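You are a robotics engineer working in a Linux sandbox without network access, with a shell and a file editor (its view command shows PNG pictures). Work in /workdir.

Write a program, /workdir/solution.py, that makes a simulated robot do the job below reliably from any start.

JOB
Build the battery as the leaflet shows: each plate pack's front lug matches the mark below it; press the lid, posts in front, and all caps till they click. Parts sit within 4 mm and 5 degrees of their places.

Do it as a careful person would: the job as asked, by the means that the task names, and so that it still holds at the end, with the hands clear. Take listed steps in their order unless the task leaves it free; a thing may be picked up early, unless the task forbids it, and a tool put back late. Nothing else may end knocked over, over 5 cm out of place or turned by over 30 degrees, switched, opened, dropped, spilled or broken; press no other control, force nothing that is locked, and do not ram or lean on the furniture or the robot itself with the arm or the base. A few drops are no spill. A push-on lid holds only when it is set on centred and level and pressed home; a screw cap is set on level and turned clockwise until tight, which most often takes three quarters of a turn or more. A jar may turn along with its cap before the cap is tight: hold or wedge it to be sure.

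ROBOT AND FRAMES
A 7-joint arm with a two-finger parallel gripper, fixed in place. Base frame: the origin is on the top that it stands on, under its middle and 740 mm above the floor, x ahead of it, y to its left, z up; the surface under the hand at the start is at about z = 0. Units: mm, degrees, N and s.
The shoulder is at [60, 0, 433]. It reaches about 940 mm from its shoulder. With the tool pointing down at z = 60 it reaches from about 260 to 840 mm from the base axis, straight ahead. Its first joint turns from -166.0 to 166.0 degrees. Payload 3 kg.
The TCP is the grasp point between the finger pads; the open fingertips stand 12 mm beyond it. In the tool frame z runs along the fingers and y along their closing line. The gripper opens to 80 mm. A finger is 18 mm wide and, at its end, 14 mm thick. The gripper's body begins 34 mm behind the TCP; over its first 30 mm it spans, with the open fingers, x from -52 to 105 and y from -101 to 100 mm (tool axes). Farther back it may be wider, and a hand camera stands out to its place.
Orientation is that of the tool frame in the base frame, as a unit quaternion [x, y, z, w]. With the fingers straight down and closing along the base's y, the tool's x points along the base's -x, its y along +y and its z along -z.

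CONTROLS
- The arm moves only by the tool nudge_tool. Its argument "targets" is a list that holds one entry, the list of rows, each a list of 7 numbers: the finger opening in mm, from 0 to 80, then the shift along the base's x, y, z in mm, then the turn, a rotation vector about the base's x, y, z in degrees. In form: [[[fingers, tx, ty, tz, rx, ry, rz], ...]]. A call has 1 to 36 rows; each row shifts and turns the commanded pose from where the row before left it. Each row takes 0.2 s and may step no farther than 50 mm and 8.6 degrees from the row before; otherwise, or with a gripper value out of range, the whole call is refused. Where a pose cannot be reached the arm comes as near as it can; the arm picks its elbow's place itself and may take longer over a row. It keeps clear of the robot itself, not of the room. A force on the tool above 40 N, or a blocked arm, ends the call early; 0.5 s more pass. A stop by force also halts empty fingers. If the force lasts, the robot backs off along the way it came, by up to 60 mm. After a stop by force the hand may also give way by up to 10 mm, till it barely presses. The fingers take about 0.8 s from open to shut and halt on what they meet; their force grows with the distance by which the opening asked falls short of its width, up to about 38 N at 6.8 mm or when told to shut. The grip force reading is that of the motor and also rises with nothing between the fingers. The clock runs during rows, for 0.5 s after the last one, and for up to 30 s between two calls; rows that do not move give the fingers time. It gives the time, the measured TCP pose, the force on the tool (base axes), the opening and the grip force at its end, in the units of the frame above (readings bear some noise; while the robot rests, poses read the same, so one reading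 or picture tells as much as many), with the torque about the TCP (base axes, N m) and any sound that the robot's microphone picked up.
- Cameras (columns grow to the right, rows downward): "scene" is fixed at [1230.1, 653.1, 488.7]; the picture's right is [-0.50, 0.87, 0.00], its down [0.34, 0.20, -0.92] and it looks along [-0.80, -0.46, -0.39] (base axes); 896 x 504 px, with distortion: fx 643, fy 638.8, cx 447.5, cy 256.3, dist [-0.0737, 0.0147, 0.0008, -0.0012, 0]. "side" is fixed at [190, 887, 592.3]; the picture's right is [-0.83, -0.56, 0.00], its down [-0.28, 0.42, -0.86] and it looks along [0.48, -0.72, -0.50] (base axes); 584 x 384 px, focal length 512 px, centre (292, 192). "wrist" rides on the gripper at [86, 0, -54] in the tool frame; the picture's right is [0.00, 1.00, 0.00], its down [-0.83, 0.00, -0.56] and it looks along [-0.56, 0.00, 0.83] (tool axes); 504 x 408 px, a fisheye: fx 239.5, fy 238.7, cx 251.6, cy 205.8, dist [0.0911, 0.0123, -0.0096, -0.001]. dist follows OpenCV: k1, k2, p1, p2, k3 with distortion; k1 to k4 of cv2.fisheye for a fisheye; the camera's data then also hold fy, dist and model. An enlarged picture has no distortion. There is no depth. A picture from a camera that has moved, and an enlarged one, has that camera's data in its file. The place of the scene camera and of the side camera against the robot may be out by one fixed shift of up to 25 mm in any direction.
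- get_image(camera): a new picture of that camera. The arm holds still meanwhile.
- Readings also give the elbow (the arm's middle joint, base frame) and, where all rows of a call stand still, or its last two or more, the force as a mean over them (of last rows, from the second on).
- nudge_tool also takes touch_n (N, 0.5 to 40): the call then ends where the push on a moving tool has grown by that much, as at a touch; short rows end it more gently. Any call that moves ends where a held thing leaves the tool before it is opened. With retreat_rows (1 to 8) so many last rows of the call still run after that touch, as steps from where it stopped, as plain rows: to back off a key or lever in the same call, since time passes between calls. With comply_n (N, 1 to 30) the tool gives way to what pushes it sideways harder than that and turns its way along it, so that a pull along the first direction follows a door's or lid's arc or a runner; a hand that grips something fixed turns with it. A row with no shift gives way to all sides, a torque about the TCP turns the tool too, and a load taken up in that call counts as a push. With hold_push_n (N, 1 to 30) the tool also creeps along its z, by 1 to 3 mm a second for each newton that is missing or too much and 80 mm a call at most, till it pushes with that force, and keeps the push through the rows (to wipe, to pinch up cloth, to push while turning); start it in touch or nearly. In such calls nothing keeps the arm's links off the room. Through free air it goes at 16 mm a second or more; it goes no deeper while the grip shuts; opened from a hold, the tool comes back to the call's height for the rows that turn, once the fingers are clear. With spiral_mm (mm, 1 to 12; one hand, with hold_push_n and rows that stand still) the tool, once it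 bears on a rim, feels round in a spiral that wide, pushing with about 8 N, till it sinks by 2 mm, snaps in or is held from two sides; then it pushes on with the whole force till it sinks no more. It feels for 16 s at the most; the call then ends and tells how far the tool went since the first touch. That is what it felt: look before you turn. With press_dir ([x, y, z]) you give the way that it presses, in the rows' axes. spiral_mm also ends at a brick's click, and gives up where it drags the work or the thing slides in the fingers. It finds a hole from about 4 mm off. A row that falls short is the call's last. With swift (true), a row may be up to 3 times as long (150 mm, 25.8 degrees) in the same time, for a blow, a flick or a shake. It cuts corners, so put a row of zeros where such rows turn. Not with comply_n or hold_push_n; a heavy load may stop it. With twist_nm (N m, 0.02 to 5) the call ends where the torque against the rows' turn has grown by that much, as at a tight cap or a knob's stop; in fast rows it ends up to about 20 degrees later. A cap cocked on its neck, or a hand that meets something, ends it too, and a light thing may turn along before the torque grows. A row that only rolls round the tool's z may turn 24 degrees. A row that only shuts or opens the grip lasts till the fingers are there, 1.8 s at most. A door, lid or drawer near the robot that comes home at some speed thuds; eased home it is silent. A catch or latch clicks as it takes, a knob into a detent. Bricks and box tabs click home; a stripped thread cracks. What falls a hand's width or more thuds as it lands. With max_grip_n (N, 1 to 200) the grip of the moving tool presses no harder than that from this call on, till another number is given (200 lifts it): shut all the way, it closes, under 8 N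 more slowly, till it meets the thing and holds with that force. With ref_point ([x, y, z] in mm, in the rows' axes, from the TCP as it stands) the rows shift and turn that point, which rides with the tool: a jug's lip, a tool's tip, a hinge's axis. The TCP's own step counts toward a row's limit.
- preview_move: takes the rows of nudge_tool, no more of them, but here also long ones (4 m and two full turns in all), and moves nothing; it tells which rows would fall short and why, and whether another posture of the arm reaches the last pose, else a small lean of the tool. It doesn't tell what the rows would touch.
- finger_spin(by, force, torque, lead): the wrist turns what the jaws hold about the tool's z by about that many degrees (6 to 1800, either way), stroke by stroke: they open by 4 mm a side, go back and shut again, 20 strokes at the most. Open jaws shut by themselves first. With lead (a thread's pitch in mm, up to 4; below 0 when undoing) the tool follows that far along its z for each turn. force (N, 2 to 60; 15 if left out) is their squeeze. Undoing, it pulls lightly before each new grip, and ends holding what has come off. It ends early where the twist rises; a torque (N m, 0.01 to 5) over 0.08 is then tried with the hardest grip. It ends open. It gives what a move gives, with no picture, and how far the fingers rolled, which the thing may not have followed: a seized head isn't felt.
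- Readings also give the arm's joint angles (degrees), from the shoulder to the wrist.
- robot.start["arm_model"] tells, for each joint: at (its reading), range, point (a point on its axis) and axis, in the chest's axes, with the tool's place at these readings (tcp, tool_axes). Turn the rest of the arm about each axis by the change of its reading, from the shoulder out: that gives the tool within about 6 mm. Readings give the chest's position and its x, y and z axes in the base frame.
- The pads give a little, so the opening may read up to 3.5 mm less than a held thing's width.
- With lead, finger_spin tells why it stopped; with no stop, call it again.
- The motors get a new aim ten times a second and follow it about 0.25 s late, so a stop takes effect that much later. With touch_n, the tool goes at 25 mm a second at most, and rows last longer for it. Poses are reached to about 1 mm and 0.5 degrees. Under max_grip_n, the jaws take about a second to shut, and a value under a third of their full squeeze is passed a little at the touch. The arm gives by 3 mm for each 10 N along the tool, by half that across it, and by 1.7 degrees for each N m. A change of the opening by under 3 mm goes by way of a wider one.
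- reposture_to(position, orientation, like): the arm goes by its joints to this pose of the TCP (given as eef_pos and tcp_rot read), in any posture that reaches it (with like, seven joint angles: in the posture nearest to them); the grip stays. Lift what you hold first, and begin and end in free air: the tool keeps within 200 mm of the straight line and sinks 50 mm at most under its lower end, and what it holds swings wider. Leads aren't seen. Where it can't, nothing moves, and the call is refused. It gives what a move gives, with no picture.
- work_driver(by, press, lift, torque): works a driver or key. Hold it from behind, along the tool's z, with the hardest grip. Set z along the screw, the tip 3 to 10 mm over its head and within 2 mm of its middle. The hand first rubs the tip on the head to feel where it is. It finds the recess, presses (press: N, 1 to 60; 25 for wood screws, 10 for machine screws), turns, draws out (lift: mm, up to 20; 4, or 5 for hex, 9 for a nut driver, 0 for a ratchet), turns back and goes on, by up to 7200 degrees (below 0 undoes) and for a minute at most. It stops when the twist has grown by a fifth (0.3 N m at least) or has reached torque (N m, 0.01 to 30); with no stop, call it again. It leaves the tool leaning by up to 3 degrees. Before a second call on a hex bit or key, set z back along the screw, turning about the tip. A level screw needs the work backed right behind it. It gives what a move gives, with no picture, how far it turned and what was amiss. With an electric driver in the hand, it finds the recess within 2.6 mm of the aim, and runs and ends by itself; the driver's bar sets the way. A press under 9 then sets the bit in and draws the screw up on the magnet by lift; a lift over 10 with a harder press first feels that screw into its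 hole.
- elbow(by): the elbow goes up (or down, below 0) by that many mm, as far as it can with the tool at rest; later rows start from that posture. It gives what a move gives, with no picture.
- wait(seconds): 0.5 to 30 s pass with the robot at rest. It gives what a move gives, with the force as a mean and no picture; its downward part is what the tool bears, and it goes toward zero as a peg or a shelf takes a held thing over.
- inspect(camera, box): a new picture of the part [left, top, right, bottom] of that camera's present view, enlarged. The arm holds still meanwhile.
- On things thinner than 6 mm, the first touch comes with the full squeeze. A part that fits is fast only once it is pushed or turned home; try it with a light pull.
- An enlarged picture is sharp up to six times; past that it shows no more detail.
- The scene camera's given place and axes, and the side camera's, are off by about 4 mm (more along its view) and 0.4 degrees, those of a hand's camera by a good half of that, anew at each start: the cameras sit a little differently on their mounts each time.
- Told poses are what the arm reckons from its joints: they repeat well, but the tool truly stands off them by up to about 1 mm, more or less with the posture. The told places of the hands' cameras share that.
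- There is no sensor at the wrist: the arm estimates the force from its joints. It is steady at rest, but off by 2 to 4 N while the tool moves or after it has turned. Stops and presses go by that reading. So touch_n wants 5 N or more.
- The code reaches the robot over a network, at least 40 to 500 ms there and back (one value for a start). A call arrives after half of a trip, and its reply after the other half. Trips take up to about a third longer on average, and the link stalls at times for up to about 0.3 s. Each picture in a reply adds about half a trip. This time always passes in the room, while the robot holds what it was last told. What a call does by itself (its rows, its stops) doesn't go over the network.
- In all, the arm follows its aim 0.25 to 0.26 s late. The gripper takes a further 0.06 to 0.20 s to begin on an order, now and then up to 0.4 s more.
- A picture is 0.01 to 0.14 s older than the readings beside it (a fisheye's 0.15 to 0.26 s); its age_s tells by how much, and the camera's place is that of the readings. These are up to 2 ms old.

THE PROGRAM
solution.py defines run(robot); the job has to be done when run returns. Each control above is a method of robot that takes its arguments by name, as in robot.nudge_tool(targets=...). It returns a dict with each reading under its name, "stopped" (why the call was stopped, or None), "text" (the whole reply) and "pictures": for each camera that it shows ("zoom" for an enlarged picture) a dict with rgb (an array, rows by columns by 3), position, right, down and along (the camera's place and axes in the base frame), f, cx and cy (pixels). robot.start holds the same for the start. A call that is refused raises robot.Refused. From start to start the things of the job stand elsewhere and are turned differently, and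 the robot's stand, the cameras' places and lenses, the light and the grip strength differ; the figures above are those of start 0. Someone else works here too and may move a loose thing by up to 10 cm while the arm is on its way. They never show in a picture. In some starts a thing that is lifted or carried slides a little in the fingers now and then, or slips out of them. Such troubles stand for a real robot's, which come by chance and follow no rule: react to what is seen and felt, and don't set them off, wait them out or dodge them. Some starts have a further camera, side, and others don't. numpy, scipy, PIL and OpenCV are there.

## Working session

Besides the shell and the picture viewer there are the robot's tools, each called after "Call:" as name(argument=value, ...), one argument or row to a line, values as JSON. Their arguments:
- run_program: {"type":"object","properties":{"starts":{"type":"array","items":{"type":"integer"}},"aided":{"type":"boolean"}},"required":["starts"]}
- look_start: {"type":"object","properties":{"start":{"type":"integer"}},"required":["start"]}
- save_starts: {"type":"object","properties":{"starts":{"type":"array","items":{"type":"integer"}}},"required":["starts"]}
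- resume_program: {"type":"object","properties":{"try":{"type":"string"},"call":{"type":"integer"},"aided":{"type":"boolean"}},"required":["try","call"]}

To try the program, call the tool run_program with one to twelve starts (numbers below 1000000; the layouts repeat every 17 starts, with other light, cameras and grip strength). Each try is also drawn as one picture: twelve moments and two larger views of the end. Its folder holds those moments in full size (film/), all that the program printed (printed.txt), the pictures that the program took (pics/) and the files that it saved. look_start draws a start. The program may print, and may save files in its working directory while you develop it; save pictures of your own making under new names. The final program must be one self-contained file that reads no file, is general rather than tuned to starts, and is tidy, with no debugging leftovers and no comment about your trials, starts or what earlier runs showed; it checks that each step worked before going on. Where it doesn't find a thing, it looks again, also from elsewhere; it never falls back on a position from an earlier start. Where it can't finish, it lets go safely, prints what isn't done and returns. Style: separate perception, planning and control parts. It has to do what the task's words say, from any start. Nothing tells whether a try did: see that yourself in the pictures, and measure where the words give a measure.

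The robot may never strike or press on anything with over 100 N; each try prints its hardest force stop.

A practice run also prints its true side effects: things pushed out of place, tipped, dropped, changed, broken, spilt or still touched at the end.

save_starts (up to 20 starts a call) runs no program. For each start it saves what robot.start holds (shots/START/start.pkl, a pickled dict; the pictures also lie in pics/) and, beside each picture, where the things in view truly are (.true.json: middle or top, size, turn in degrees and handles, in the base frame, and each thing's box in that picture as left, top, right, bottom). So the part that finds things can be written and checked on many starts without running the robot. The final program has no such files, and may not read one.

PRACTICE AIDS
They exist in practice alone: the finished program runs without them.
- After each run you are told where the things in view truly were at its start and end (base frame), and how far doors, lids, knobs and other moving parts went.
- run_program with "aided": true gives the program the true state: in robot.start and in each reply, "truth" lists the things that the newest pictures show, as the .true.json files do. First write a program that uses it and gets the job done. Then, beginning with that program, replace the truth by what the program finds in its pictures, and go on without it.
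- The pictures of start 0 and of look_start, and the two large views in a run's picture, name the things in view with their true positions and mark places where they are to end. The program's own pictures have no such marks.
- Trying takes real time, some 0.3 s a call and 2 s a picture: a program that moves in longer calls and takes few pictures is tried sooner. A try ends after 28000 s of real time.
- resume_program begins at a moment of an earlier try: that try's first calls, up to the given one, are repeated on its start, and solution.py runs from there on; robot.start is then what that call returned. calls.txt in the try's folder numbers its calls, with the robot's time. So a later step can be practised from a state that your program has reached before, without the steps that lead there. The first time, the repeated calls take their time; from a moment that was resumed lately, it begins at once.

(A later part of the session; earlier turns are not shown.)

```bash
cd /workdir && wc -l src/*.py && cat mk.sh sum.sh && cat src/a_base.py
```

```text
  362 src/a_base.py
  436 src/b_see.py
  476 src/c_plan.py
  115 src/d_ctl.py
  394 src/e_job.py
   19 src/x1.py
   18 src/x2.py
  100 src/z_dbg.py
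 1920 total
#!/bin/bash
cd /workdir/src; cat a_base.py b_see.py c_plan.py d_ctl.py e_job.py > ../dev/sol.py
if [ "$1" = final ]; then cp ../dev/sol.py ../solution.py; else cat ../dev/sol.py z_dbg.py $1 > ../solution.py; fi
python3 -m py_compile ../solution.py
#!/bin/bash
for d in $(ls -dv /workdir/runs/$1_start${2:-*}); do f=$d/printed.txt; echo "== $(basename $d) $(grep -c '^DONE' $f) done; $(grep -c aimerr $f) aimerr; $(grep -c ' repos ' $f) repos; $(grep ^real $f)"; grep -E "setback|Not done|CRASH|Error|limit|blocked|fit_fallen|REST|DROP|NOPLAN|SHOVE|left the|preview|CHOSE.*tilt [1-9]${X:+|$X}" $f | sed -E 's/ q\[[^]]*\] e\[[^]]*\]//; s/ nudge//; s/  +/ /g; s/the commanded pose.*//' | uniq | cut -c1-${W:-190} | head -${H:-30}; done
"""Builds the battery: six plate packs, the lid, six vent caps and the plus post cap.

Units are mm, degrees and N.  A pose is a 4 x 4 matrix in the base frame unless said otherwise.
The file runs from geometry and part models through perception, planning and control to the job.
"""
from contextlib import suppress
from copy import copy
from dataclasses import dataclass, field
from functools import lru_cache
from itertools import combinations, islice, product

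import cv2
import numpy as np
from scipy.ndimage import gaussian_filter1d
from scipy.optimize import minimize
from scipy.spatial.transform import Rotation


class Setback(Exception):
    """A step did not work; it may work after another look."""


class Deadlock(Setback):
    """There is nothing to try as things are seen to stand."""


# =============================================================================================
# Geometry
# =============================================================================================

UP = np.array([0.0, 0.0, 1.0])


def make_pose(rotation, position):
    pose = np.eye(4)
    pose[:3, :3], pose[:3, 3] = rotation, position
    return pose


def shift(x=0.0, y=0.0, z=0.0):
    return make_pose(np.eye(3), (x, y, z))


def turn(x=0.0, y=0.0, z=0.0):
    return make_pose(cv2.Rodrigues(np.radians([x, y, z], dtype=float))[0], 0.0)


def inverse(pose):
    return make_pose(pose[:3, :3].T, -pose[:3, :3].T @ pose[:3, 3])


def transform(pose, points):
    return np.asarray(points, float) @ pose[:3, :3].T + pose[:3, 3]


def displaced(pose, frame, step):
    """The pose shifted by step[:3] and turned by step[3:6], along and about the axes of frame."""
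    return frame @ shift(*step[:3]) @ turn(*step[3:6]) @ inverse(frame) @ pose


def difference(start, goal):
    """Shift and rotation vector, in base axes, that lead from one pose to the other."""
    rotation = Rotation.from_matrix(goal[:3, :3] @ start[:3, :3].T)
    return np.r_[goal[:3, 3] - start[:3, 3], rotation.as_rotvec(degrees=True)]


def advanced(pose, step):
    """The pose after a shift and a turn about its own origin, both in base axes."""
    return displaced(pose, shift(*pose[:3, 3]), step)


def length(vectors):
    return np.linalg.norm(vectors, axis=-1)


def unit(vectors):
    return vectors / np.maximum(length(vectors), 1e-9)[..., None]


def dot(first, second):
    return (first * second).sum(-1)


def bearing(vector):
    return np.degrees(np.arctan2(vector[1], vector[0]))


def tilt(pose):
    return np.degrees(np.arccos(np.clip(pose[2, 2], -1, 1)))


def tool_turn(yaw, lean=0.0):
    """Fingers down with the hand camera looking toward yaw; lean tips the fingers that way."""
    return turn(z=yaw) @ turn(y=180.0 - lean)


def rectangle(half_x, half_y, z):
    return np.array([(half_x, half_y, z), (-half_x, half_y, z), (-half_x, -half_y, z), (half_x, -half_y, z)])


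def rings(*radii_and_heights):
    angles = np.linspace(0, 2 * np.pi, 32, endpoint=False)
    return np.vstack([np.c_[r * np.cos(angles), r * np.sin(angles), np.full(32, z)] for r, z in radii_and_heights])


@dataclass(eq=False)
class Box:
    low: tuple
    high: tuple
    pose: np.ndarray = field(default_factory=lambda: np.eye(4))

    def at(self, pose):
        return Box(self.low, self.high, pose @ self.pose)

    def grown(self, margin):
        return Box(np.subtract(self.low, margin), np.add(self.high, margin), self.pose)

    @property
    def half(self):
        return np.subtract(self.high, self.low) / 2

    @property
    def centred(self):
        return self.pose @ shift(*self.low + self.half)

    def points(self, spacing=np.inf):
        """A lattice through the box; its corners if no spacing is given."""
        axes = [np.linspace(a, b, 2 + int((b - a) / spacing)) for a, b in zip(self.low, self.high)]
        return transform(self.pose, np.stack(np.meshgrid(*axes), -1).reshape(-1, 3))

    def distance(self, points):
        local = transform(inverse(self.pose), points)
        beyond = np.maximum(self.low - local, local - self.high)
        return length(np.maximum(beyond, 0)) + np.minimum(beyond.max(-1), 0)

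    def hides(self, eye, points):
        eye, points = transform(inverse(self.pose), eye), transform(inverse(self.pose), points)
        crossings = (np.array([self.low, self.high])[:, None] - eye) / (points - eye + 1e-9)
        enters, leaves = crossings.min(0).max(1), crossings.max(0).min(1)
        return (enters < leaves) & (enters < 1) & (leaves > 0)


def slab(half_x, half_y, bottom, top):
    return Box((-half_x, -half_y, bottom), (half_x, half_y, top))


def corners_of(boxes):
    return np.vstack([box.points() for box in boxes])


def clearances(poses, boxes, obstacles, enough=15.0):
    """For each pose, the gap between the boxes that ride on it and the obstacles (separating axes)."""
    gaps = np.full(len(poses), enough)
    frames = np.array([inverse(obstacle.centred) for obstacle in obstacles])
    halves = np.array([obstacle.half for obstacle in obstacles])
    for box in boxes:
        placed = poses @ box.centred
        centres = (frames[:, :3] @ placed[:, :, 3].T).transpose(0, 2, 1)
        near = length(np.maximum(abs(centres) - halves[:, None], 0)) < length(box.half) + enough
        for index in np.flatnonzero(near.any(1)):
            live = near[index] & (gaps > 0)
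            local = frames[index] @ placed[live]
            own = local[:, :3, :3].transpose(0, 2, 1)
            axes = unit(np.hstack([own, np.zeros_like(own) + np.eye(3)] + [np.cross(own, edge) for edge in np.eye(3)]))
            spans = abs(axes @ local[:, :3]) @ np.r_[-box.half, 1] - abs(axes) @ halves[index]
            gaps[live] = np.minimum(gaps[live], spans.max(1))
    return gaps


# =============================================================================================
# Models of the parts and the robot
# =============================================================================================

@dataclass(eq=False)
class Shape:
    """What can be seen of a thing, in its own frame."""
    outlines: list                              # (corners of a convex body, its colour)
    lines: list = field(default_factory=list)   # (start, end, "ridge" or "step")
    solids: list = field(default_factory=list)  # boxes that hide the features behind them

    @property
    def corners(self):
        return np.vstack([corners for corners, _ in self.outlines])


@dataclass(eq=False)
class Pinch:
    """A place on a part for the pads: they close along the frame's y and come best from its z."""
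    frame: np.ndarray
    width: float
    cost: float = 0.0
    skews: tuple = (0,)   # angles by which the pads may meet the faces askew


@dataclass(eq=False)
class Kind:
    """A sort of loose part.  Its origin is the middle of its foot, z is up and -y the front."""
    name: str
    shape: Shape
    landmarks: list       # (colour, middle) of its coloured patches
    solids: list
    pinches: list
    rests: list           # (turn in which it may be let go on the bench, turn into which it settles)
    entry: float          # how far it goes into its seat
    peek: tuple           # where it is held to be seen with its seat: back, aside and over the mouth
    holder: list = field(default_factory=list)   # the piece of rack or tray in which it is supplied
    supply_height: float = 0.0
    is_round: bool = False
    clicks: bool = True

    @property
    def bounds(self):
        corners = corners_of(self.solids)
        return Box(corners.min(0), corners.max(0))

    @property
    def spins(self):
        """The turns that make no difference to it."""
        return np.array([turn(z=angle) for angle in range(0, 360, 15 if self.is_round else 360)])


# The case's origin is the middle of its rim; the marks are on its -y wall.
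RIM_HEIGHT = 96.0
CELL_PITCH = 24.5
CELLS = (np.arange(6) - 2.5) * CELL_PITCH
CASE_BODY = slab(75.2, 43.5, -76, 0)
CASE_WALLS = ([slab(0.8, 43, -76, 0).at(shift(x=x)) for x in np.arange(-3, 4) * CELL_PITCH]
              + [slab(75, 1, -76, 0).at(shift(y=y)) for y in (-42, 42)])
CASE_JIG = [slab(85, 53, -RIM_HEIGHT, -74), slab(104, 56, -RIM_HEIGHT, -90)]
CASE_SHAPE = Shape(
    outlines=[(np.vstack([rectangle(74.7, 43.0, 0), rectangle(75.2, 43.5, -0.5), rectangle(75.2, 43.5, -80)]), "green"),
              (rectangle(72.75, 41.0, -0.4), "dark")],
    lines=[((x, -38, -0.4), (x, 38, -0.4), "green ridge") for x in CELLS[1:] - CELL_PITCH / 2],
    solids=[slab(105, 58, -RIM_HEIGHT, -74)])
MARK_DEPTH = 13.0
PACK_DEPTH = 84.0
LID_DEPTH = 6.0

LUG_OFFSET = 18.2
LUG_HEIGHT = 91.0
LUG = np.vstack([rectangle(x, y, z) for z in (81.0, 99.7) for x, y in ((7.5, 3.2), (6.0, 4.7))]
                + [rectangle(6.0, 3.2, 101.2)])
PACK = Kind(
    "plate pack",
    Shape(outlines=[(LUG - (0, LUG_OFFSET, 0), "red"), (LUG + (0, LUG_OFFSET, 0), "blue")],
          lines=[((x, y, 6), (x, y, 70), "ridge") for x in (-10, 10) for y in (-24, -12, 0, 12, 24)]
          + [((x, -34, 2), (x, 34, 2), "step") for x in (-10, 10)],
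          solids=[slab(9, 37, 3, 76)]),
    landmarks=[("red", (0, -LUG_OFFSET, LUG_HEIGHT)), ("blue", (0, LUG_OFFSET, LUG_HEIGHT))],
    solids=[slab(10, 39, 0, 75.5), slab(10, 28, 75, 81)]
    + [slab(7.5, 4.7, 81, 101.2).at(shift(y=y)) for y in (-LUG_OFFSET, LUG_OFFSET)],
    pinches=[Pinch(shift(z=92), 45.8), Pinch(shift(z=95), 45.8, 6)]
    + [Pinch(shift(0, y, 93), 9.4, 60) for y in (-LUG_OFFSET, LUG_OFFSET)]
    + [Pinch(shift(0, y, z) @ turn(z=90), 20, 40) for y in (-28, 28) for z in (70, 42, 14)],
    rests=[(way, way) for way in (turn(), turn(y=90), turn(y=-90), turn(x=90), turn(x=-90))],
    entry=PACK_DEPTH, peek=(0, 0, 32), clicks=False, supply_height=6,
    holder=[slab(37, 48, -6, 0)] + [slab(1.3, 43.5, 0, 25).at(shift(x=x)) for x in (-13.2, 13.2)]
    + [slab(14.5, 1.3, 0, 25).at(shift(y=y)) for y in (-42.2, 42.2)])

PLUS_POST = np.array([-58.3, -33.2, 28.6])
MINUS_POST = PLUS_POST * (-1, 1, 1)
POST_RING = rings((12.0, -0.8), (12.0, 0))
VENT_FOOT = 33.0
LID = Kind(
    "lid",
    Shape(outlines=[(slab(79.2, 47.6, 0, 28.2).points(), "dark"),
                    (POST_RING + PLUS_POST, "red"), (POST_RING + MINUS_POST, "blue")]
          + [(rings((4.8, 42.2))[::2] + (x, 0, 0), "dark") for x in CELLS],
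          solids=[slab(73, 14, 28, 41)] + [slab(5, 5, 0, 13).at(shift(*post)) for post in (PLUS_POST, MINUS_POST)]),
    landmarks=[("red", PLUS_POST), ("blue", MINUS_POST)],
    solids=[slab(79.2, 47.6, 0, 28.2), slab(73.5, 14, 28, 43)]
    + [slab(5, 5, 0, 12).at(shift(*post)) for post in (PLUS_POST, MINUS_POST)],
    pinches=[Pinch(shift(x, 0, 37), 28, abs(x) / 3, skews=(0, -6, 6, -12, 12)) for x in (0, -20, 20, -40, 40)],
    rests=[(turn(), turn())],
    entry=LID_DEPTH, peek=(45, 0, 32))

END_TO_END = turn(z=90) @ turn(x=90)
CAP_RESTS = [(turn(y=side * let_go), turn(y=side * settled))
             for side in (1, -1) for let_go, settled in ((90, 90), (112.5, 90))] + [(turn(), turn())]
VENT_CAP = Kind(
    "vent cap",
    Shape(outlines=[(rings((7.6, 10), (7.6, 24.6), (6.4, 26)), "yellow"),
                    (rings((3.4, 0), (4.5, 2), (4.5, 10)), "yellow")]),
    landmarks=[("yellow", (0, 0, 18))],
    solids=[slab(7.4, 7.4, 10, 26), slab(4.4, 4.4, 0, 10)],
    pinches=[Pinch(shift(z=19.5), 14.9), Pinch(shift(z=23), 14.9, 8), Pinch(shift(z=15), 14.9, 8),
             Pinch(shift(z=13) @ END_TO_END, 26, 40)],
    rests=CAP_RESTS,
    entry=10, peek=(0, 28, 26), is_round=True, supply_height=8, holder=[slab(20, 20, -8, 10), slab(36, 20, -8, -3)])

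POST_CAP = Kind(
    "plus post cap",
    Shape(outlines=[(rings((9.45, 0), (9.45, 18.3), (7.7, 20)), "red")]),
    landmarks=[("red", (0, 0, 10))],
    solids=[slab(9.4, 9.4, 0, 20)],
    pinches=[Pinch(shift(z=13), 18.9), Pinch(shift(z=16), 18.9, 8), Pinch(shift(z=8), 18.9, 8),
             Pinch(shift(z=10) @ END_TO_END, 20, 40)],
    rests=CAP_RESTS + [(turn(y=angle), turn()) for angle in (-22.5, 22.5)],
    entry=12, peek=(0, 28, 28), is_round=True)

PARTS_LIST = {PACK: 6, LID: 1, VENT_CAP: 6, POST_CAP: 1}

HAND_BOXES = [slab(24, 102, -55, -34), slab(32, 102, -110, -55), slab(52, 90, -160, -105), slab(55, 55, -260, -160),
              Box((-52, -25, -105), (0, 25, -55)), Box((0, -18, -100), (110, 18, -45))]
FOREARM = slab(60, 130, -260, 60)     # about the wrist; z runs along the forearm and y along the hinge
BENCH = slab(2000, 2000, -500, 0)
LEAFLET_ROOM = Box((-380, -5, 0), (380, 400, 340))
STAND = [Box((-230, -135, 0), (140, 230, 102)), slab(80, 80, 0, 500).at(shift(x=50))]


def leaflet_pose(case, distance=160, yaw=0):
    """The lower edge of the leaflet's board, which leans back at some distance behind the case."""
    return case @ shift(0, distance, -RIM_HEIGHT) @ turn(z=yaw) @ turn(x=-35)


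def finger_boxes(gap, stroke=0.0):
    """The room that the fingers take while they open from that gap by a stroke."""
    inner, outer = gap / 2, (gap + stroke) / 2
    pad = Box((-9, inner, -9), (9, outer + 14, 12))
    root = Box((-10.5, inner + 7, -34), (10.5, outer + 25, -9))
    return [box.at(turn(z=side)) for box in (pad, root) for side in (0, 180)]


@dataclass(eq=False)
class Part:
    kind: Kind
    pose: np.ndarray
    known: bool = True    # False until a close look has shown how it lies
    failures: int = 0     # how often picking it up has gone wrong

    @property
    def boxes(self):
        return [solid.at(self.pose) for solid in self.kind.solids]

    @property
    def middle(self):
        return self.kind.bounds.at(self.pose).centred[:3, 3]

    @property
    def region(self):
        """Points that a picture has to take in to show its outlines."""
        corners = self.kind.shape.corners
        return Box(corners.min(0), corners.max(0), self.pose).grown(8).points(40)

    @property
    def landmarks(self):
        return transform(self.pose, [point for _, point in self.kind.landmarks])

    @property
    def landmark(self):
        return self.landmarks.mean(0)

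    def turned(self, rotation):
        """Its pose with another orientation and the landmarks' middle in the same place."""
        return make_pose(rotation[:3, :3], self.landmark) @ shift(*-transform(inverse(self.pose), self.landmark))

    def is_at(self, pose, distance, angle):
        axes = [2] if self.kind.is_round else [0, 2]
        return (length(self.landmark - Part(self.kind, pose).landmark) < distance
                and dot(self.pose.T[axes], pose.T[axes]).min() > np.cos(np.radians(angle)))
```

```bash
cd /workdir && cat src/c_plan.py
```

```text
# =============================================================================================
# Planning
# =============================================================================================

SURVEY_HEIGHT = 300.0
STROKE = 10.0           # the fingers come and go this much wider than the part
HOVER = 32.0            # the lift that frees a part from its holder, or the fingers from a part
EASY_SPAN = 245.0       # with the wrist nearer to the shoulder, the elbow folds toward its stop
FRONT_LINE = -175       # in the case's frame; no part is put nearer to the bench's edge
REGRASP_COST = 80.0
PAD_SPOTS = ((0, 6, 0), (0, 8, 4), (-4, 8, 9), (4, 8, 9))     # x and z in the tool frame, cost


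class Scene:
    """What stands where."""

    def __init__(self, case):
        self.case = case
        self.leaflet = leaflet_pose(case)
        self.fixtures = [box.at(case) for box in CASE_JIG]
        self.supplied = []    # the parts as they stood in the rack and the tray
        self.loose = []
        self.built = []

    def note_supply(self):
        """Takes the parts that stand as they are supplied for known, and adds their holders."""
        for part in self.loose:
            yaw = bearing(self.case[:, 0])
            turned = 0 if part.kind.is_round else bearing(part.pose[:, 0]) - yaw
            upright = part.turned(turn(z=yaw + (90 * round(turned / 90) if part.kind.holder else turned)))
            upright[2, 3] = part.kind.supply_height
            if part.is_at(upright, 6, 12):
                part.pose, part.known = upright, True
                self.fixtures += [box.at(upright) for box in part.kind.holder]
                self.supplied.append(Part(part.kind, upright))

    def note_seated(self, kind, seats):
        """Counts parts that lie fully home in a seat as built."""
        for part in [part for part in self.loose if part.kind is kind]:
            for seat in self.empty(seats):
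                if part.is_at(seat, 1.2 if kind.clicks else 4, 5):
                    self.loose.remove(part)
                    self.built.append(Part(kind, seat))

    def things(self, but=None):
        parts = [part for part in self.loose + self.built if part is not but]
        return [CASE_BODY.at(self.case)] + self.fixtures + [box for part in parts for box in part.boxes]

    def obstacles(self, but=None):
        return [BENCH, LEAFLET_ROOM.at(self.leaflet)] + STAND + self.things(but)

    def solids(self, but=None, case_boxes=CASE_WALLS):
        """The boxes that are sure to be where they are thought to be."""
        parts = [part for part in self.loose + self.built if part.known and part is not but]
        return [box.at(self.case) for box in case_boxes] + self.fixtures + [box for part in parts for box in part.boxes]

    def screens(self, but=None):
        """The boxes that are sure to hide what is behind them."""
        return [box.grown(-0.8) for box in self.solids(but, [CASE_BODY])]

    def is_covered(self, part, pose):
        """Tells whether another loose part lies in the way of a part that comes down to a pose."""
        others = [box for other in self.loose if other is not part for box in other.boxes]
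        poses = np.array([shift(z=height) @ pose for height in range(10, 100, 10)])
        return bool(others) and clearances(poses, [box.grown(-1.5) for box in part.kind.solids], others).min() < 0

    def skyline(self):
        """The height above which nothing stands in the work area."""
        return corners_of(self.things())[:, 2].max()

    def has_all(self, kind):
        return sum(part.kind is kind and part.known for part in self.loose + self.built) >= PARTS_LIST[kind]

    def empty(self, seats):
        return [seat for seat in seats if not any(part.is_at(seat, 5, 10) for part in self.built)]

    def is_in_holder(self, part):
        return bool(part.kind.holder) and any(part.is_at(home.pose, 6, 12) for home in self.supplied)

    def choices(self, kind, seat):
        """The loose parts for a seat: strays first, then those that face the right way, the nearest first."""
        def rank(part):
            is_tidy = self.is_in_holder(part)
            is_reversed = not kind.is_round and part.pose[:, 1] @ seat[:, 1] < 0
            return part.failures // 2, is_tidy, is_tidy and is_reversed, length(part.middle - self.case[:3, 3])

        return sorted((part for part in self.loose if part.kind is kind
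                       and not (self.is_in_holder(part) and self.is_covered(part, part.pose))), key=rank)


@dataclass(eq=False)
class Grasp:
    take: np.ndarray      # the tool in the part's frame before the fingers close
    hold: np.ndarray      # the same once they have squared the part
    point: np.ndarray     # the middle between the pads, in the part's frame
    width: float
    cost: float
    is_rough: bool = False    # the pads meet edges, so the part may turn between them

    def fits(self, gap):
        return (6 if self.is_rough else self.width - 3.5) < gap < self.width + 2.5


@dataclass(eq=False)
class Transfer:
    """One move of a part: to its seat, or to a place on the bench where it can be grasped anew."""
    grasp: Grasp
    source: np.ndarray
    target: np.ndarray
    rest: np.ndarray = None     # how the part settles, if the target is on the bench


@dataclass(eq=False)
class Shove:
    """A move of a part over the bench with shut fingers, which push its side or press on its top."""
    tool: np.ndarray
    shifts: np.ndarray
    presses: bool
    outcome: np.ndarray   # the pose in which the part should end


@lru_cache(maxsize=None)
def grasps_of(kind):
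    """All grasps in which the hand keeps off the part itself."""
    grasps = []
    for pinch, side, lean in product(kind.pinches, (0,) if kind.is_round else (0, 180), np.arange(-180, 180, 7.5)):
        for (x, z, cost), skew in product(PAD_SPOTS, pinch.skews):
            tool = tool_turn(side, lean) @ shift(-x, 0, -z)
            grasps.append(Grasp(pinch.frame @ shift(z=abs(skew) / 3) @ turn(x=skew) @ tool, pinch.frame @ tool,
                                pinch.frame[:3, 3], pinch.width, pinch.cost + cost + abs(lean) * 0.6 + abs(skew) * 2))
    takes = np.array([grasp.take for grasp in grasps])
    free = {width: clearances(takes, finger_boxes(width + STROKE) + HAND_BOXES, kind.solids) > 1
            for width in {pinch.width for pinch in kind.pinches}}
    return [grasp for index, grasp in enumerate(grasps) if free[grasp.width][index]]


def rough_grasps(part, yaw):
    """Grasps from above across the whole of a small part, closing along a yaw or at some angle to it."""
    corners, grasps = transform(part.pose, part.kind.shape.corners), []
    for angle, lean, (x, z, cost) in product(range(0, 360, 15), range(-48, 25, 8), PAD_SPOTS):
        rotation = tool_turn(yaw + angle, lean)
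        spans = corners @ rotation[:3, 1]
        point = np.r_[(corners[spans.argmin()] + corners[spans.argmax()])[:2] / 2, part.middle[2]]
        tool = inverse(part.pose) @ shift(*point) @ rotation @ shift(-x, 0, -z)
        grasps.append(Grasp(tool, tool, transform(inverse(part.pose), point), round(np.ptp(spans)), cost, is_rough=True))
    return grasps


def pushed_motions(body, ahead, lever):
    """How a box that rests on its corners slides and turns, in 10 mm steps of a push that passes left of its middle."""
    middle = shift(*body.centred[:3, 3])
    base = length(transform(inverse(middle), body.points())[:, :2]).max()
    rate = 10 / (base ** 2 + lever ** 2)
    step = displaced(np.eye(4), middle, (*rate * base ** 2 * ahead, 0, 0, -np.degrees(rate * lever)))
    return np.array([np.linalg.matrix_power(step, count) for count in range(14)])


def way_out(tool):
    """The most nearly upward direction in which open fingers slide off a part."""
    return unit(UP - tool[:3, 1] * tool[2, 1])


def excess(values, easy, limit):
    """Zero up to the easy value, growing to one at the limit, and infinite past it."""
    share = np.maximum((values - easy) / (limit - easy), 0)
    return np.where(share <= 1, share, np.inf)


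def cheapest_transfers(grasps, sources, taking, targets, leaving, most):
    """Transfers from costs by source and grasp and by target and grasp; each differs from those before it."""
    while True:
        totals = taking.min(0) + leaving.min(0)
        best = totals.argmin()
        if not totals[best] < most:
            return
        source, target = taking[:, best].argmin(), leaving[:, best].argmin()
        yield Transfer(grasps[best], sources[source], *targets[target])
        taking[source] += 3
        taking[:, best] += 5
        leaving[target] += 5


class Reach:
    """What the arm can do with its elbow up, and the routes that suit it."""

    def __init__(self, start):
        model = start["arm_model"]
        chest = make_pose(np.transpose(start["chest axes"]), start["chest position"])
        points, axes = transform(chest, model["point"]), np.array(model["axis"]) @ chest[:3, :3].T
        self.shoulder, elbow, wrist = points[1], points[3], points[5]
        self.upper_arm, self.forearm = length(elbow - self.shoulder), length(wrist - elbow)
        self.crook = np.arccos(unit(wrist - elbow) @ axes[4])
        hand = transform(chest, model["tcp"]) - wrist
        self.hand_length, self.hand_offset = hand @ axes[6], length(np.cross(hand, axes[6]))

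    def outward(self, points):
        return (points[..., :3] - self.shoulder) * (1, 1, 0)

    def postures(self, tools):
        """For each tool pose, the strain (zero well within the joint ranges) and the forearm's pose."""
        axis, facing, radial = tools[:, None, :3, 2], -tools[:, None, :3, 0], unit(self.outward(tools[:, None, :, 3]))
        ahead = radial - (dot(radial, axis) / (1.001 - axis[..., 2]))[..., None] * (axis - UP)
        aside = np.cross(ahead, axis)
        swings = np.radians(np.arange(-100, 101, 4))
        offset = ahead * np.cos(swings)[:, None] + aside * np.sin(swings)[:, None]
        wrist = tools[:, None, :3, 3] - self.hand_length * axis - self.hand_offset * offset
        span, arm, full = length(wrist - self.shoulder), unit(wrist - self.shoulder), self.upper_arm + self.forearm
        with np.errstate(invalid="ignore"):
            fold = self.crook + np.arccos((span ** 2 + self.forearm ** 2 - self.upper_arm ** 2) / (2 * span * self.forearm))
            across, along = dot(offset, arm), dot(axis, arm)
            bend = np.arctan2(across, along) - np.arccos(np.cos(fold) / np.hypot(across, along))
            forearm = axis * np.cos(bend)[..., None] + offset * np.sin(bend)[..., None]
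            elbow_hinge, hinge = unit(np.cross(arm, forearm)), np.cross(offset, axis)
            swivel, twist = np.degrees(np.arccos(0.9999 * dot(elbow_hinge, np.array([unit(np.cross(UP, arm)), unit(hinge)]))))
            roll = (np.degrees(np.arctan2(dot(facing, aside), dot(facing, ahead))) + 135) % 360 - 135
            strain = (14 * excess(span, full - 20, full - 6) + 30 * excess(span.min(1, keepdims=True), 240, 212)
                      + 12 * excess(np.degrees(bend), -18, -30) + 20 * excess(swivel, 6, 30) + 20 * excess(twist, 60, 125)
                      + 12 * excess(abs(roll - np.degrees(swings) - 45), 138, 158) + abs(roll) / 40)
        best = np.arange(len(tools)), strain.argmin(1)
        forearms = tools.copy()
        forearms[:, :3] = np.stack([np.cross(hinge[best], forearm[best]), hinge[best], forearm[best], wrist[best]], -1)
        return strain[best], np.nan_to_num(forearms)

    def easy_joints(self, tool, joints):
        """Rough joint angles for a pose with the elbow over the arm, from those of another posture."""
        forearm = self.postures(tool[None])[1][0]
        last = 135 - (bearing(tool[:, 1::-1].T @ forearm[:, 1] * (1, -1)) + 135) % 360
        return [bearing(self.outward(forearm[:, 3])), joints[1], 0, joints[3], -last - self.polar(tool)[3], joints[5], last]

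    def polar(self, tool):
        """Bearing, radius and height of a pose, and its roll and two leans against the outward direction."""
        radial = self.outward(tool[:, 3])
        local = turn(z=-bearing(radial)) @ tool
        lean = (180 - tilt(local)) * unit(np.cross(local[:3, 2], UP))
        roll = (bearing((turn(*-lean) @ local)[:, 1]) - 90 + 135) % 360 - 135
        return np.r_[bearing(radial), length(radial), tool[2, 3], roll, lean[:2]]

    def from_polar(self, polar):
        heading, radius, height, roll, *lean = polar
        return shift(*self.shoulder[:2]) @ turn(z=heading) @ shift(radius, 0, height) @ turn(*lean) @ tool_turn(roll)

    def ring(self, point, height, outer):
        """The nearest point at that height in the ring where the hand moves freely."""
        radial = self.outward(point)
        radius = np.clip(length(radial), EASY_SPAN + self.hand_offset, outer)
        return self.shoulder * (1, 1, 0) + radius * unit(radial) + height * UP

    def _wrist(self, tool):
        """Roughly how far the wrist is out from the shoulder and above it."""
        axis, radial = tool[:3, 2], unit(self.outward(tool[:, 3]))
        wrist = tool[:3, 3] - self.hand_length * axis - self.hand_offset * unit(radial - axis * (radial @ axis))
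        return np.array([radial, UP]) @ (wrist - self.shoulder)

    def route(self, start, goal, floor, boxes):
        """Waypoints up until the boxes on the tool are above a floor, across, and down: (over, down)."""
        corners = corners_of(boxes)

        def raised(polar):
            sag = floor - transform(self.from_polar(polar), corners)[:, 2].min()
            return polar + max(sag, 0) * np.eye(6)[2]

        def line(first, last):
            step = last - first
            distance = length([np.radians(step[0]) * max(first[1], last[1]), *step[1:3]])
            return np.linspace(first, last, 2 + int(max(distance / 32, length([step[0] + step[3], *step[4:]]) / 7)))[1:]

        def eased(polar):
            tool = self.from_polar(polar)
            span = min(EASY_SPAN, *(length(self._wrist(end)) + 0.3 * length(end[:, 3] - tool[:, 3]) for end in (start, goal)))
            out, above = self._wrist(tool)
            lack = np.sqrt(max(span ** 2 - above ** 2, 0)) - out
            return self.from_polar(polar + max(lack, 0) * np.eye(6)[1])

        first, last = self.polar(start), self.polar(goal)
        over = [*line(first, raised(first)), *map(raised, line(raised(first), raised(last)))]
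        return [*map(eased, over)], [*map(eased, line(raised(last), last)[:-1]), goal]


class Planner:
    """Chooses viewpoints, grasps and routes that suit the arm and keep it off everything else."""

    def __init__(self, reach, scene, camera_in_tool):
        self.reach, self.scene, self.camera_in_tool = reach, scene, camera_in_tool
        self.tried = []      # tool poses of earlier grasps: a second try is made another way

    # ---- Routes and viewpoints ----

    def route(self, start, goal, gap, load=(), but=None):
        """A route on which the hand and the boxes of its load touch nothing, or None."""
        boxes = HAND_BOXES + finger_boxes(gap) + list(load)
        floor = self.scene.skyline() + (18 if load else 50)
        for extra in (0, 70, 150):
            over, down = self.reach.route(start, goal, floor + extra, boxes)
            clear = clearances(np.array([start] + over + down), boxes, self.scene.obstacles(but)) > 0.4
            if clear[-1] and clear[clear.argmax():].all():
                return over, down
        return None

    def search_rounds(self, last_seen):
        """Rounds of poses for wide pictures: over the bench, round a point, then in between and farther out."""
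        def stations(places, lean):
            points = [self.reach.ring(transform(self.scene.case, (x, y, 0)), SURVEY_HEIGHT, 690) for x, y in places]
            return [shift(*point) @ tool_turn(bearing(self.reach.outward(point)), lean) for point in points]

        yield stations(((-230, 70), (-230, -110), (0, -130), (230, -110), (230, 70), (0, 60)), -15)
        patch = slab(50, 50, 30, 30).at(shift(*last_seen[:2])).points(40)
        yield self.viewpoints(patch, patch, 5)
        yield stations(((-120, 130), (-340, 0), (-120, -230), (120, -230), (340, -20), (300, 140), (120, 130)), -10)

    def viewpoints(self, targets, region, count, but=None):
        """Poses for pictures of a region in which some targets show from directions as different as may be."""
        heading, radius = self.reach.polar(shift(*targets.mean(0)))[:2]
        distance = 2.6 * length(region - region.mean(0)).max()
        heights = {self.scene.skyline() + 80, max(self.scene.skyline() + 80, targets[:, 2].mean() + 0.65 * distance)}
        tools = np.array([self.reach.from_polar((heading + np.degrees(aside / out), out, height, roll, 0, 0)) @ turn(y=lean)
                          for out, height in product({*np.clip(radius + np.arange(-160, 161, 80), 340, 760)}, heights)
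                          for aside, roll, lean in product(range(-160, 161, 80), (-70, 0, 70, 140), (0, 15))])
        tools = tools[(self.reach.postures(tools)[0] < 8) & (clearances(tools, HAND_BOXES, self.scene.obstacles()) > 14)]
        screens = [box.grown(-1) for box in self.scene.obstacles(but)]

        def drawback(tool):
            camera = tool @ self.camera_in_tool
            hand = [box.grown(4).at(tool) for box in finger_boxes(80) + HAND_BOXES[:1]]

            def unseen(points, boxes):
                hidden = np.any([box.hides(camera[:3, 3], points) for box in boxes], axis=0)
                return np.mean(hidden | (unit(points - camera[:3, 3]) @ camera[:3, 2] < 0.8))

            return (150 * unseen(targets, screens + hand) + 60 * unseen(region, hand)
                    + abs(length(targets.mean(0) - camera[:3, 3]) - distance) / 6 + abs(self.reach.polar(tool)[3]) / 14)

        drawbacks = np.array([drawback(tool) for tool in tools])
        directions = unit((tools @ self.camera_in_tool)[:, :3, 3] - targets.mean(0))
        chosen, novelty = [], np.full(len(tools), 50.0)
        for _ in range(count):
            chosen.append((novelty - drawbacks).argmax())
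            novelty = np.minimum(novelty, np.degrees(length(directions - directions[chosen[-1]])))
        return sorted(tools[chosen], key=lambda tool: self.reach.polar(tool)[3])

    # ---- Grasps ----

    def costs(self, poses, tools, widths, obstacles, stroke=STROKE):
        """How poor each tool pose, given in a part's frame, is at each pose of the part: poses x tools."""
        placed = (np.array(poses)[:, None] @ np.array(tools)).reshape(-1, 4, 4)
        widths = np.tile(widths, len(poses))
        cost = 50 * excess(placed[:, 2, 2], -1, -0.35) ** 2
        for width in set(widths):
            live = np.isfinite(cost) & (widths == width)
            cost[live] += 8 * excess(clearances(placed[live], finger_boxes(width, stroke), obstacles, 3.0), 2.5, 0.4)
        live = np.isfinite(cost)
        cost[live] += 18 * excess(clearances(placed[live], HAND_BOXES, obstacles), 12, 2.5)
        live = np.isfinite(cost)
        strain, forearms = self.reach.postures(placed[live])
        cost[live] += (np.maximum(strain, self.reach.postures(shift(z=HOVER) @ placed[live])[0])
                       + 10 * excess(clearances(forearms, [FOREARM], [box for box in obstacles if box not in STAND]), 14, 2))
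        for tool in self.tried:
            cost += 25 * ((length(placed[:, :, 3] - tool[:, 3]) < 12) & (abs(placed - tool)[:, :3, :3].max((1, 2)) < 0.2))
        return cost.reshape(len(poses), -1)

    def roominess(self, points, obstacles):
        """How well the hand can get at a part at each of these points of the bench."""
        points = points * (1, 1, 0) + 10 * UP
        room = np.min([box.distance(points) for box in obstacles if box is not BENCH], axis=0)
        past_front = FRONT_LINE - transform(inverse(self.scene.case), points)[:, 1]
        return (np.minimum(room, 125) - 3 * np.maximum(past_front, 0)
                - np.maximum(abs(length(self.reach.outward(points)) - 520) - 40, 0) / 4)

    def free_spots(self, obstacles):
        """The two roomiest places on the bench in front of the case and beside it."""
        spots = transform(self.scene.case, [(x, y, -RIM_HEIGHT) for x in range(-300, 301, 25) for y in range(FRONT_LINE, 1, 25)])
        merit = self.roominess(spots, obstacles)
        best = spots[merit.argmax()]
        return best, spots[(merit - 1000 * (length(spots - best) < 120)).argmax()]

    def rests(self, kind, turns, obstacles):
        """Pairs of a pose in which a part can be let go on the bench and the pose into which it settles."""
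        corners = corners_of(kind.solids)

        def on_bench(way):
            turned = transform(way, corners)
            return shift(*-(turned.min(0) + turned.max(0))[:2] / 2, -turned[:, 2].min()) @ way

        return np.array([[shift(*spot) @ turn(z=bearing(self.reach.outward(spot)) + yaw) @ on_bench(way) for way in ways]
                         for spot, yaw, ways in product(self.free_spots(obstacles), range(0, 360, 30), turns)])

    def transfers(self, part, seats):
        """The first moves that lead a part to one of the seats, best first; plain ones come before all others."""
        grasps, seats = grasps_of(part.kind), [seat for seat in seats if not self.scene.is_covered(part, seat)]
        if seats:
            yield from islice(self._transfers(part, seats[:1], [grasp for grasp in grasps if grasp.cost < 20], 45), 4)
            yield from islice(self._transfers(part, seats, grasps, np.inf), 30)

    def _transfers(self, part, seats, grasps, most):
        kind, obstacles = part.kind, self.scene.obstacles(part)
        takes, holds, widths, own = zip(*[(grasp.take, grasp.hold, grasp.width, grasp.cost) for grasp in grasps])
        sources = part.pose @ kind.spins
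        taking = self.costs(sources, takes, widths, obstacles) + own
        targets = [(seat @ spin, None) for seat in seats for spin in kind.spins[::2]]
        leaving = self.costs([target for target, _ in targets], holds, widths, obstacles)
        leaving += 6 * np.repeat(np.arange(len(seats)), len(kind.spins[::2]))[:, None]
        if taking.min() + REGRASP_COST < most:
            rests = self.rests(kind, kind.rests, obstacles)
            putting = self.costs(rests[:, 0], holds, widths, obstacles) + REGRASP_COST
            retaking = self.costs(rests[:, 1], takes, widths, obstacles) + own
            via_rest = np.full(putting.shape, np.inf)
            for _ in range(3):
                via_rest = putting + (retaking + np.minimum(leaving.min(0), via_rest.min(0))).min(1, keepdims=True)
            targets, leaving = targets + [*rests], np.vstack([leaving, via_rest])
        return cheapest_transfers(grasps, sources, taking, targets, leaving, most)

    def rescues(self, part):
        """Moves that take a small part out of a tight corner to the open bench just as it lies, best first."""
        obstacles, way = self.scene.obstacles(part), make_pose(part.pose[:3, :3], 0)
        grasps, rests = rough_grasps(part, bearing(self.scene.case[:, 0])), self.rests(part.kind, [(way, way)], obstacles)
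        tools, widths, own = zip(*[(grasp.take, grasp.width, grasp.cost) for grasp in grasps])
        return islice(cheapest_transfers(grasps, [part.pose], self.costs([part.pose], tools, widths, obstacles) + own,
                                         rests, self.costs(rests[:, 0], tools, widths, obstacles), np.inf), 12)

    def set_downs(self, kind, held, width):
        """Poses on the bench for a part that is held already, best first."""
        obstacles = self.scene.obstacles()
        slacks = np.array([turn(y=slack) for slack in (0, -8, 8)])
        poses = (self.rests(kind, kind.rests, obstacles)[:, :1] @ slacks).reshape(-1, 4, 4)
        costs = self.costs(poses, [inverse(held)], [width], obstacles)[:, 0] + np.tile((0, 30, 30), len(poses) // 3)
        return [poses[index] for index in costs.argsort()[:8] if np.isfinite(costs[index])]

    # ---- Shoves ----

    def free_steps(self, part, poses):
        """How many of these poses a part can slide through before it runs into something."""
        near = [box for box in self.scene.obstacles(part) if box.distance(poses[:, :3, 3]).min() < 120]
        gaps = np.array([clearances(poses, [solid], [box]) for solid, box in product(part.kind.solids, near)])
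        return np.append((gaps > np.minimum(gaps[:, :1], 0) - 3.5).all(0), False).argmin()

    def crampedness(self, part, motions):
        """How far the hand would reach into things in grasping a part from above, after each of its motions."""
        pinch = part.pose @ part.kind.pinches[0].frame
        hand = np.vstack([box.points(34) for box in HAND_BOXES if box.high[2] > -100])
        points = np.array([[transform(motion @ shift(*pinch[:3, 3]) @ tool_turn(bearing(pinch[:, 1]) + side, lean), hand)
                            for side, lean in product((-90, 90), (-30, 0, 25))] for motion in motions])
        near = [box for box in self.scene.obstacles(part) if box.distance(points[:, :, ::15]).min() < 50]
        return np.sqrt(sum(np.maximum(14 - box.distance(points), 0) ** 2 for box in near + [BENCH]).sum(2)).min(1)

    def shoves(self, part):
        """Ways to move a part to where the hand has room for it, best first."""
        obstacles, body = self.scene.obstacles(part), part.boxes[0]
        centre, corners = body.centred[:3, 3], corners_of(part.boxes)
        yaws = bearing(self.scene.case[:, 0]) + np.arange(0, 360, 15)
        inside = np.array([tool_turn(yaw, lean) for yaw, lean in product(yaws, (0, 15, -15, -35))])
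        tips = corners_of(finger_boxes(0)) @ inside[:, 2, :3].T
        inside[:, :3, 3] = centre - 8 * inside[:, :3, 2]
        inside[:, 2, 3] = min(corners[:, 2].min() + 8, centre[2] - 2) - tips.min(0)
        face_yaw = bearing(min(part.pose[:3, :3].T, key=lambda axis: abs(axis[2])))
        strokes = [*product(face_yaw + np.arange(0, 360, 90), (0, -0.45, 0.45, -0.85, 0.85), [False])]
        if np.ptp(corners[:, 2]) < 50 and not part.kind.is_round:
            strokes += product(yaws, [0], [True])
        options = []
        for yaw, share, presses in strokes:
            ahead, aside = turn(z=yaw)[:3, :2].T
            lever = share * ((corners - centre) @ aside * np.sign(share)).max()
            tools = shift(*lever * aside) @ inside
            while (touches := clearances(tools, finger_boxes(0), part.boxes) < 3).any():
                tools[touches, :3, 3] += 2 * (UP if presses else -ahead)
            motions = pushed_motions(body, ahead, lever)
            motions = motions[:self.free_steps(part, motions @ part.pose)]
            finger = tools[:, :, 3].mean(0)
            shifts = (motions @ finger - finger)[:, :3]
            costs = self.costs([shift(*way) for way in shifts], tools, np.zeros(len(tools)), obstacles, stroke=0)
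            costs = np.maximum.accumulate(costs)
            totals = (costs.min(1) / 2 + self.crampedness(part, motions)
                      - self.roominess((motions @ np.append(centre, 1))[:, :3], obstacles) / 8)
            options += [(totals[end], Shove(tools[costs[end].argmin()], shifts[1:end + 1] + 4 * ahead * (not presses), presses,
                                            motions[end] @ part.pose)) for end in range(2, len(totals)) if totals[end] < np.inf]
        return [shove for _, shove in sorted(options, key=lambda option: option[0])[:20]]
```

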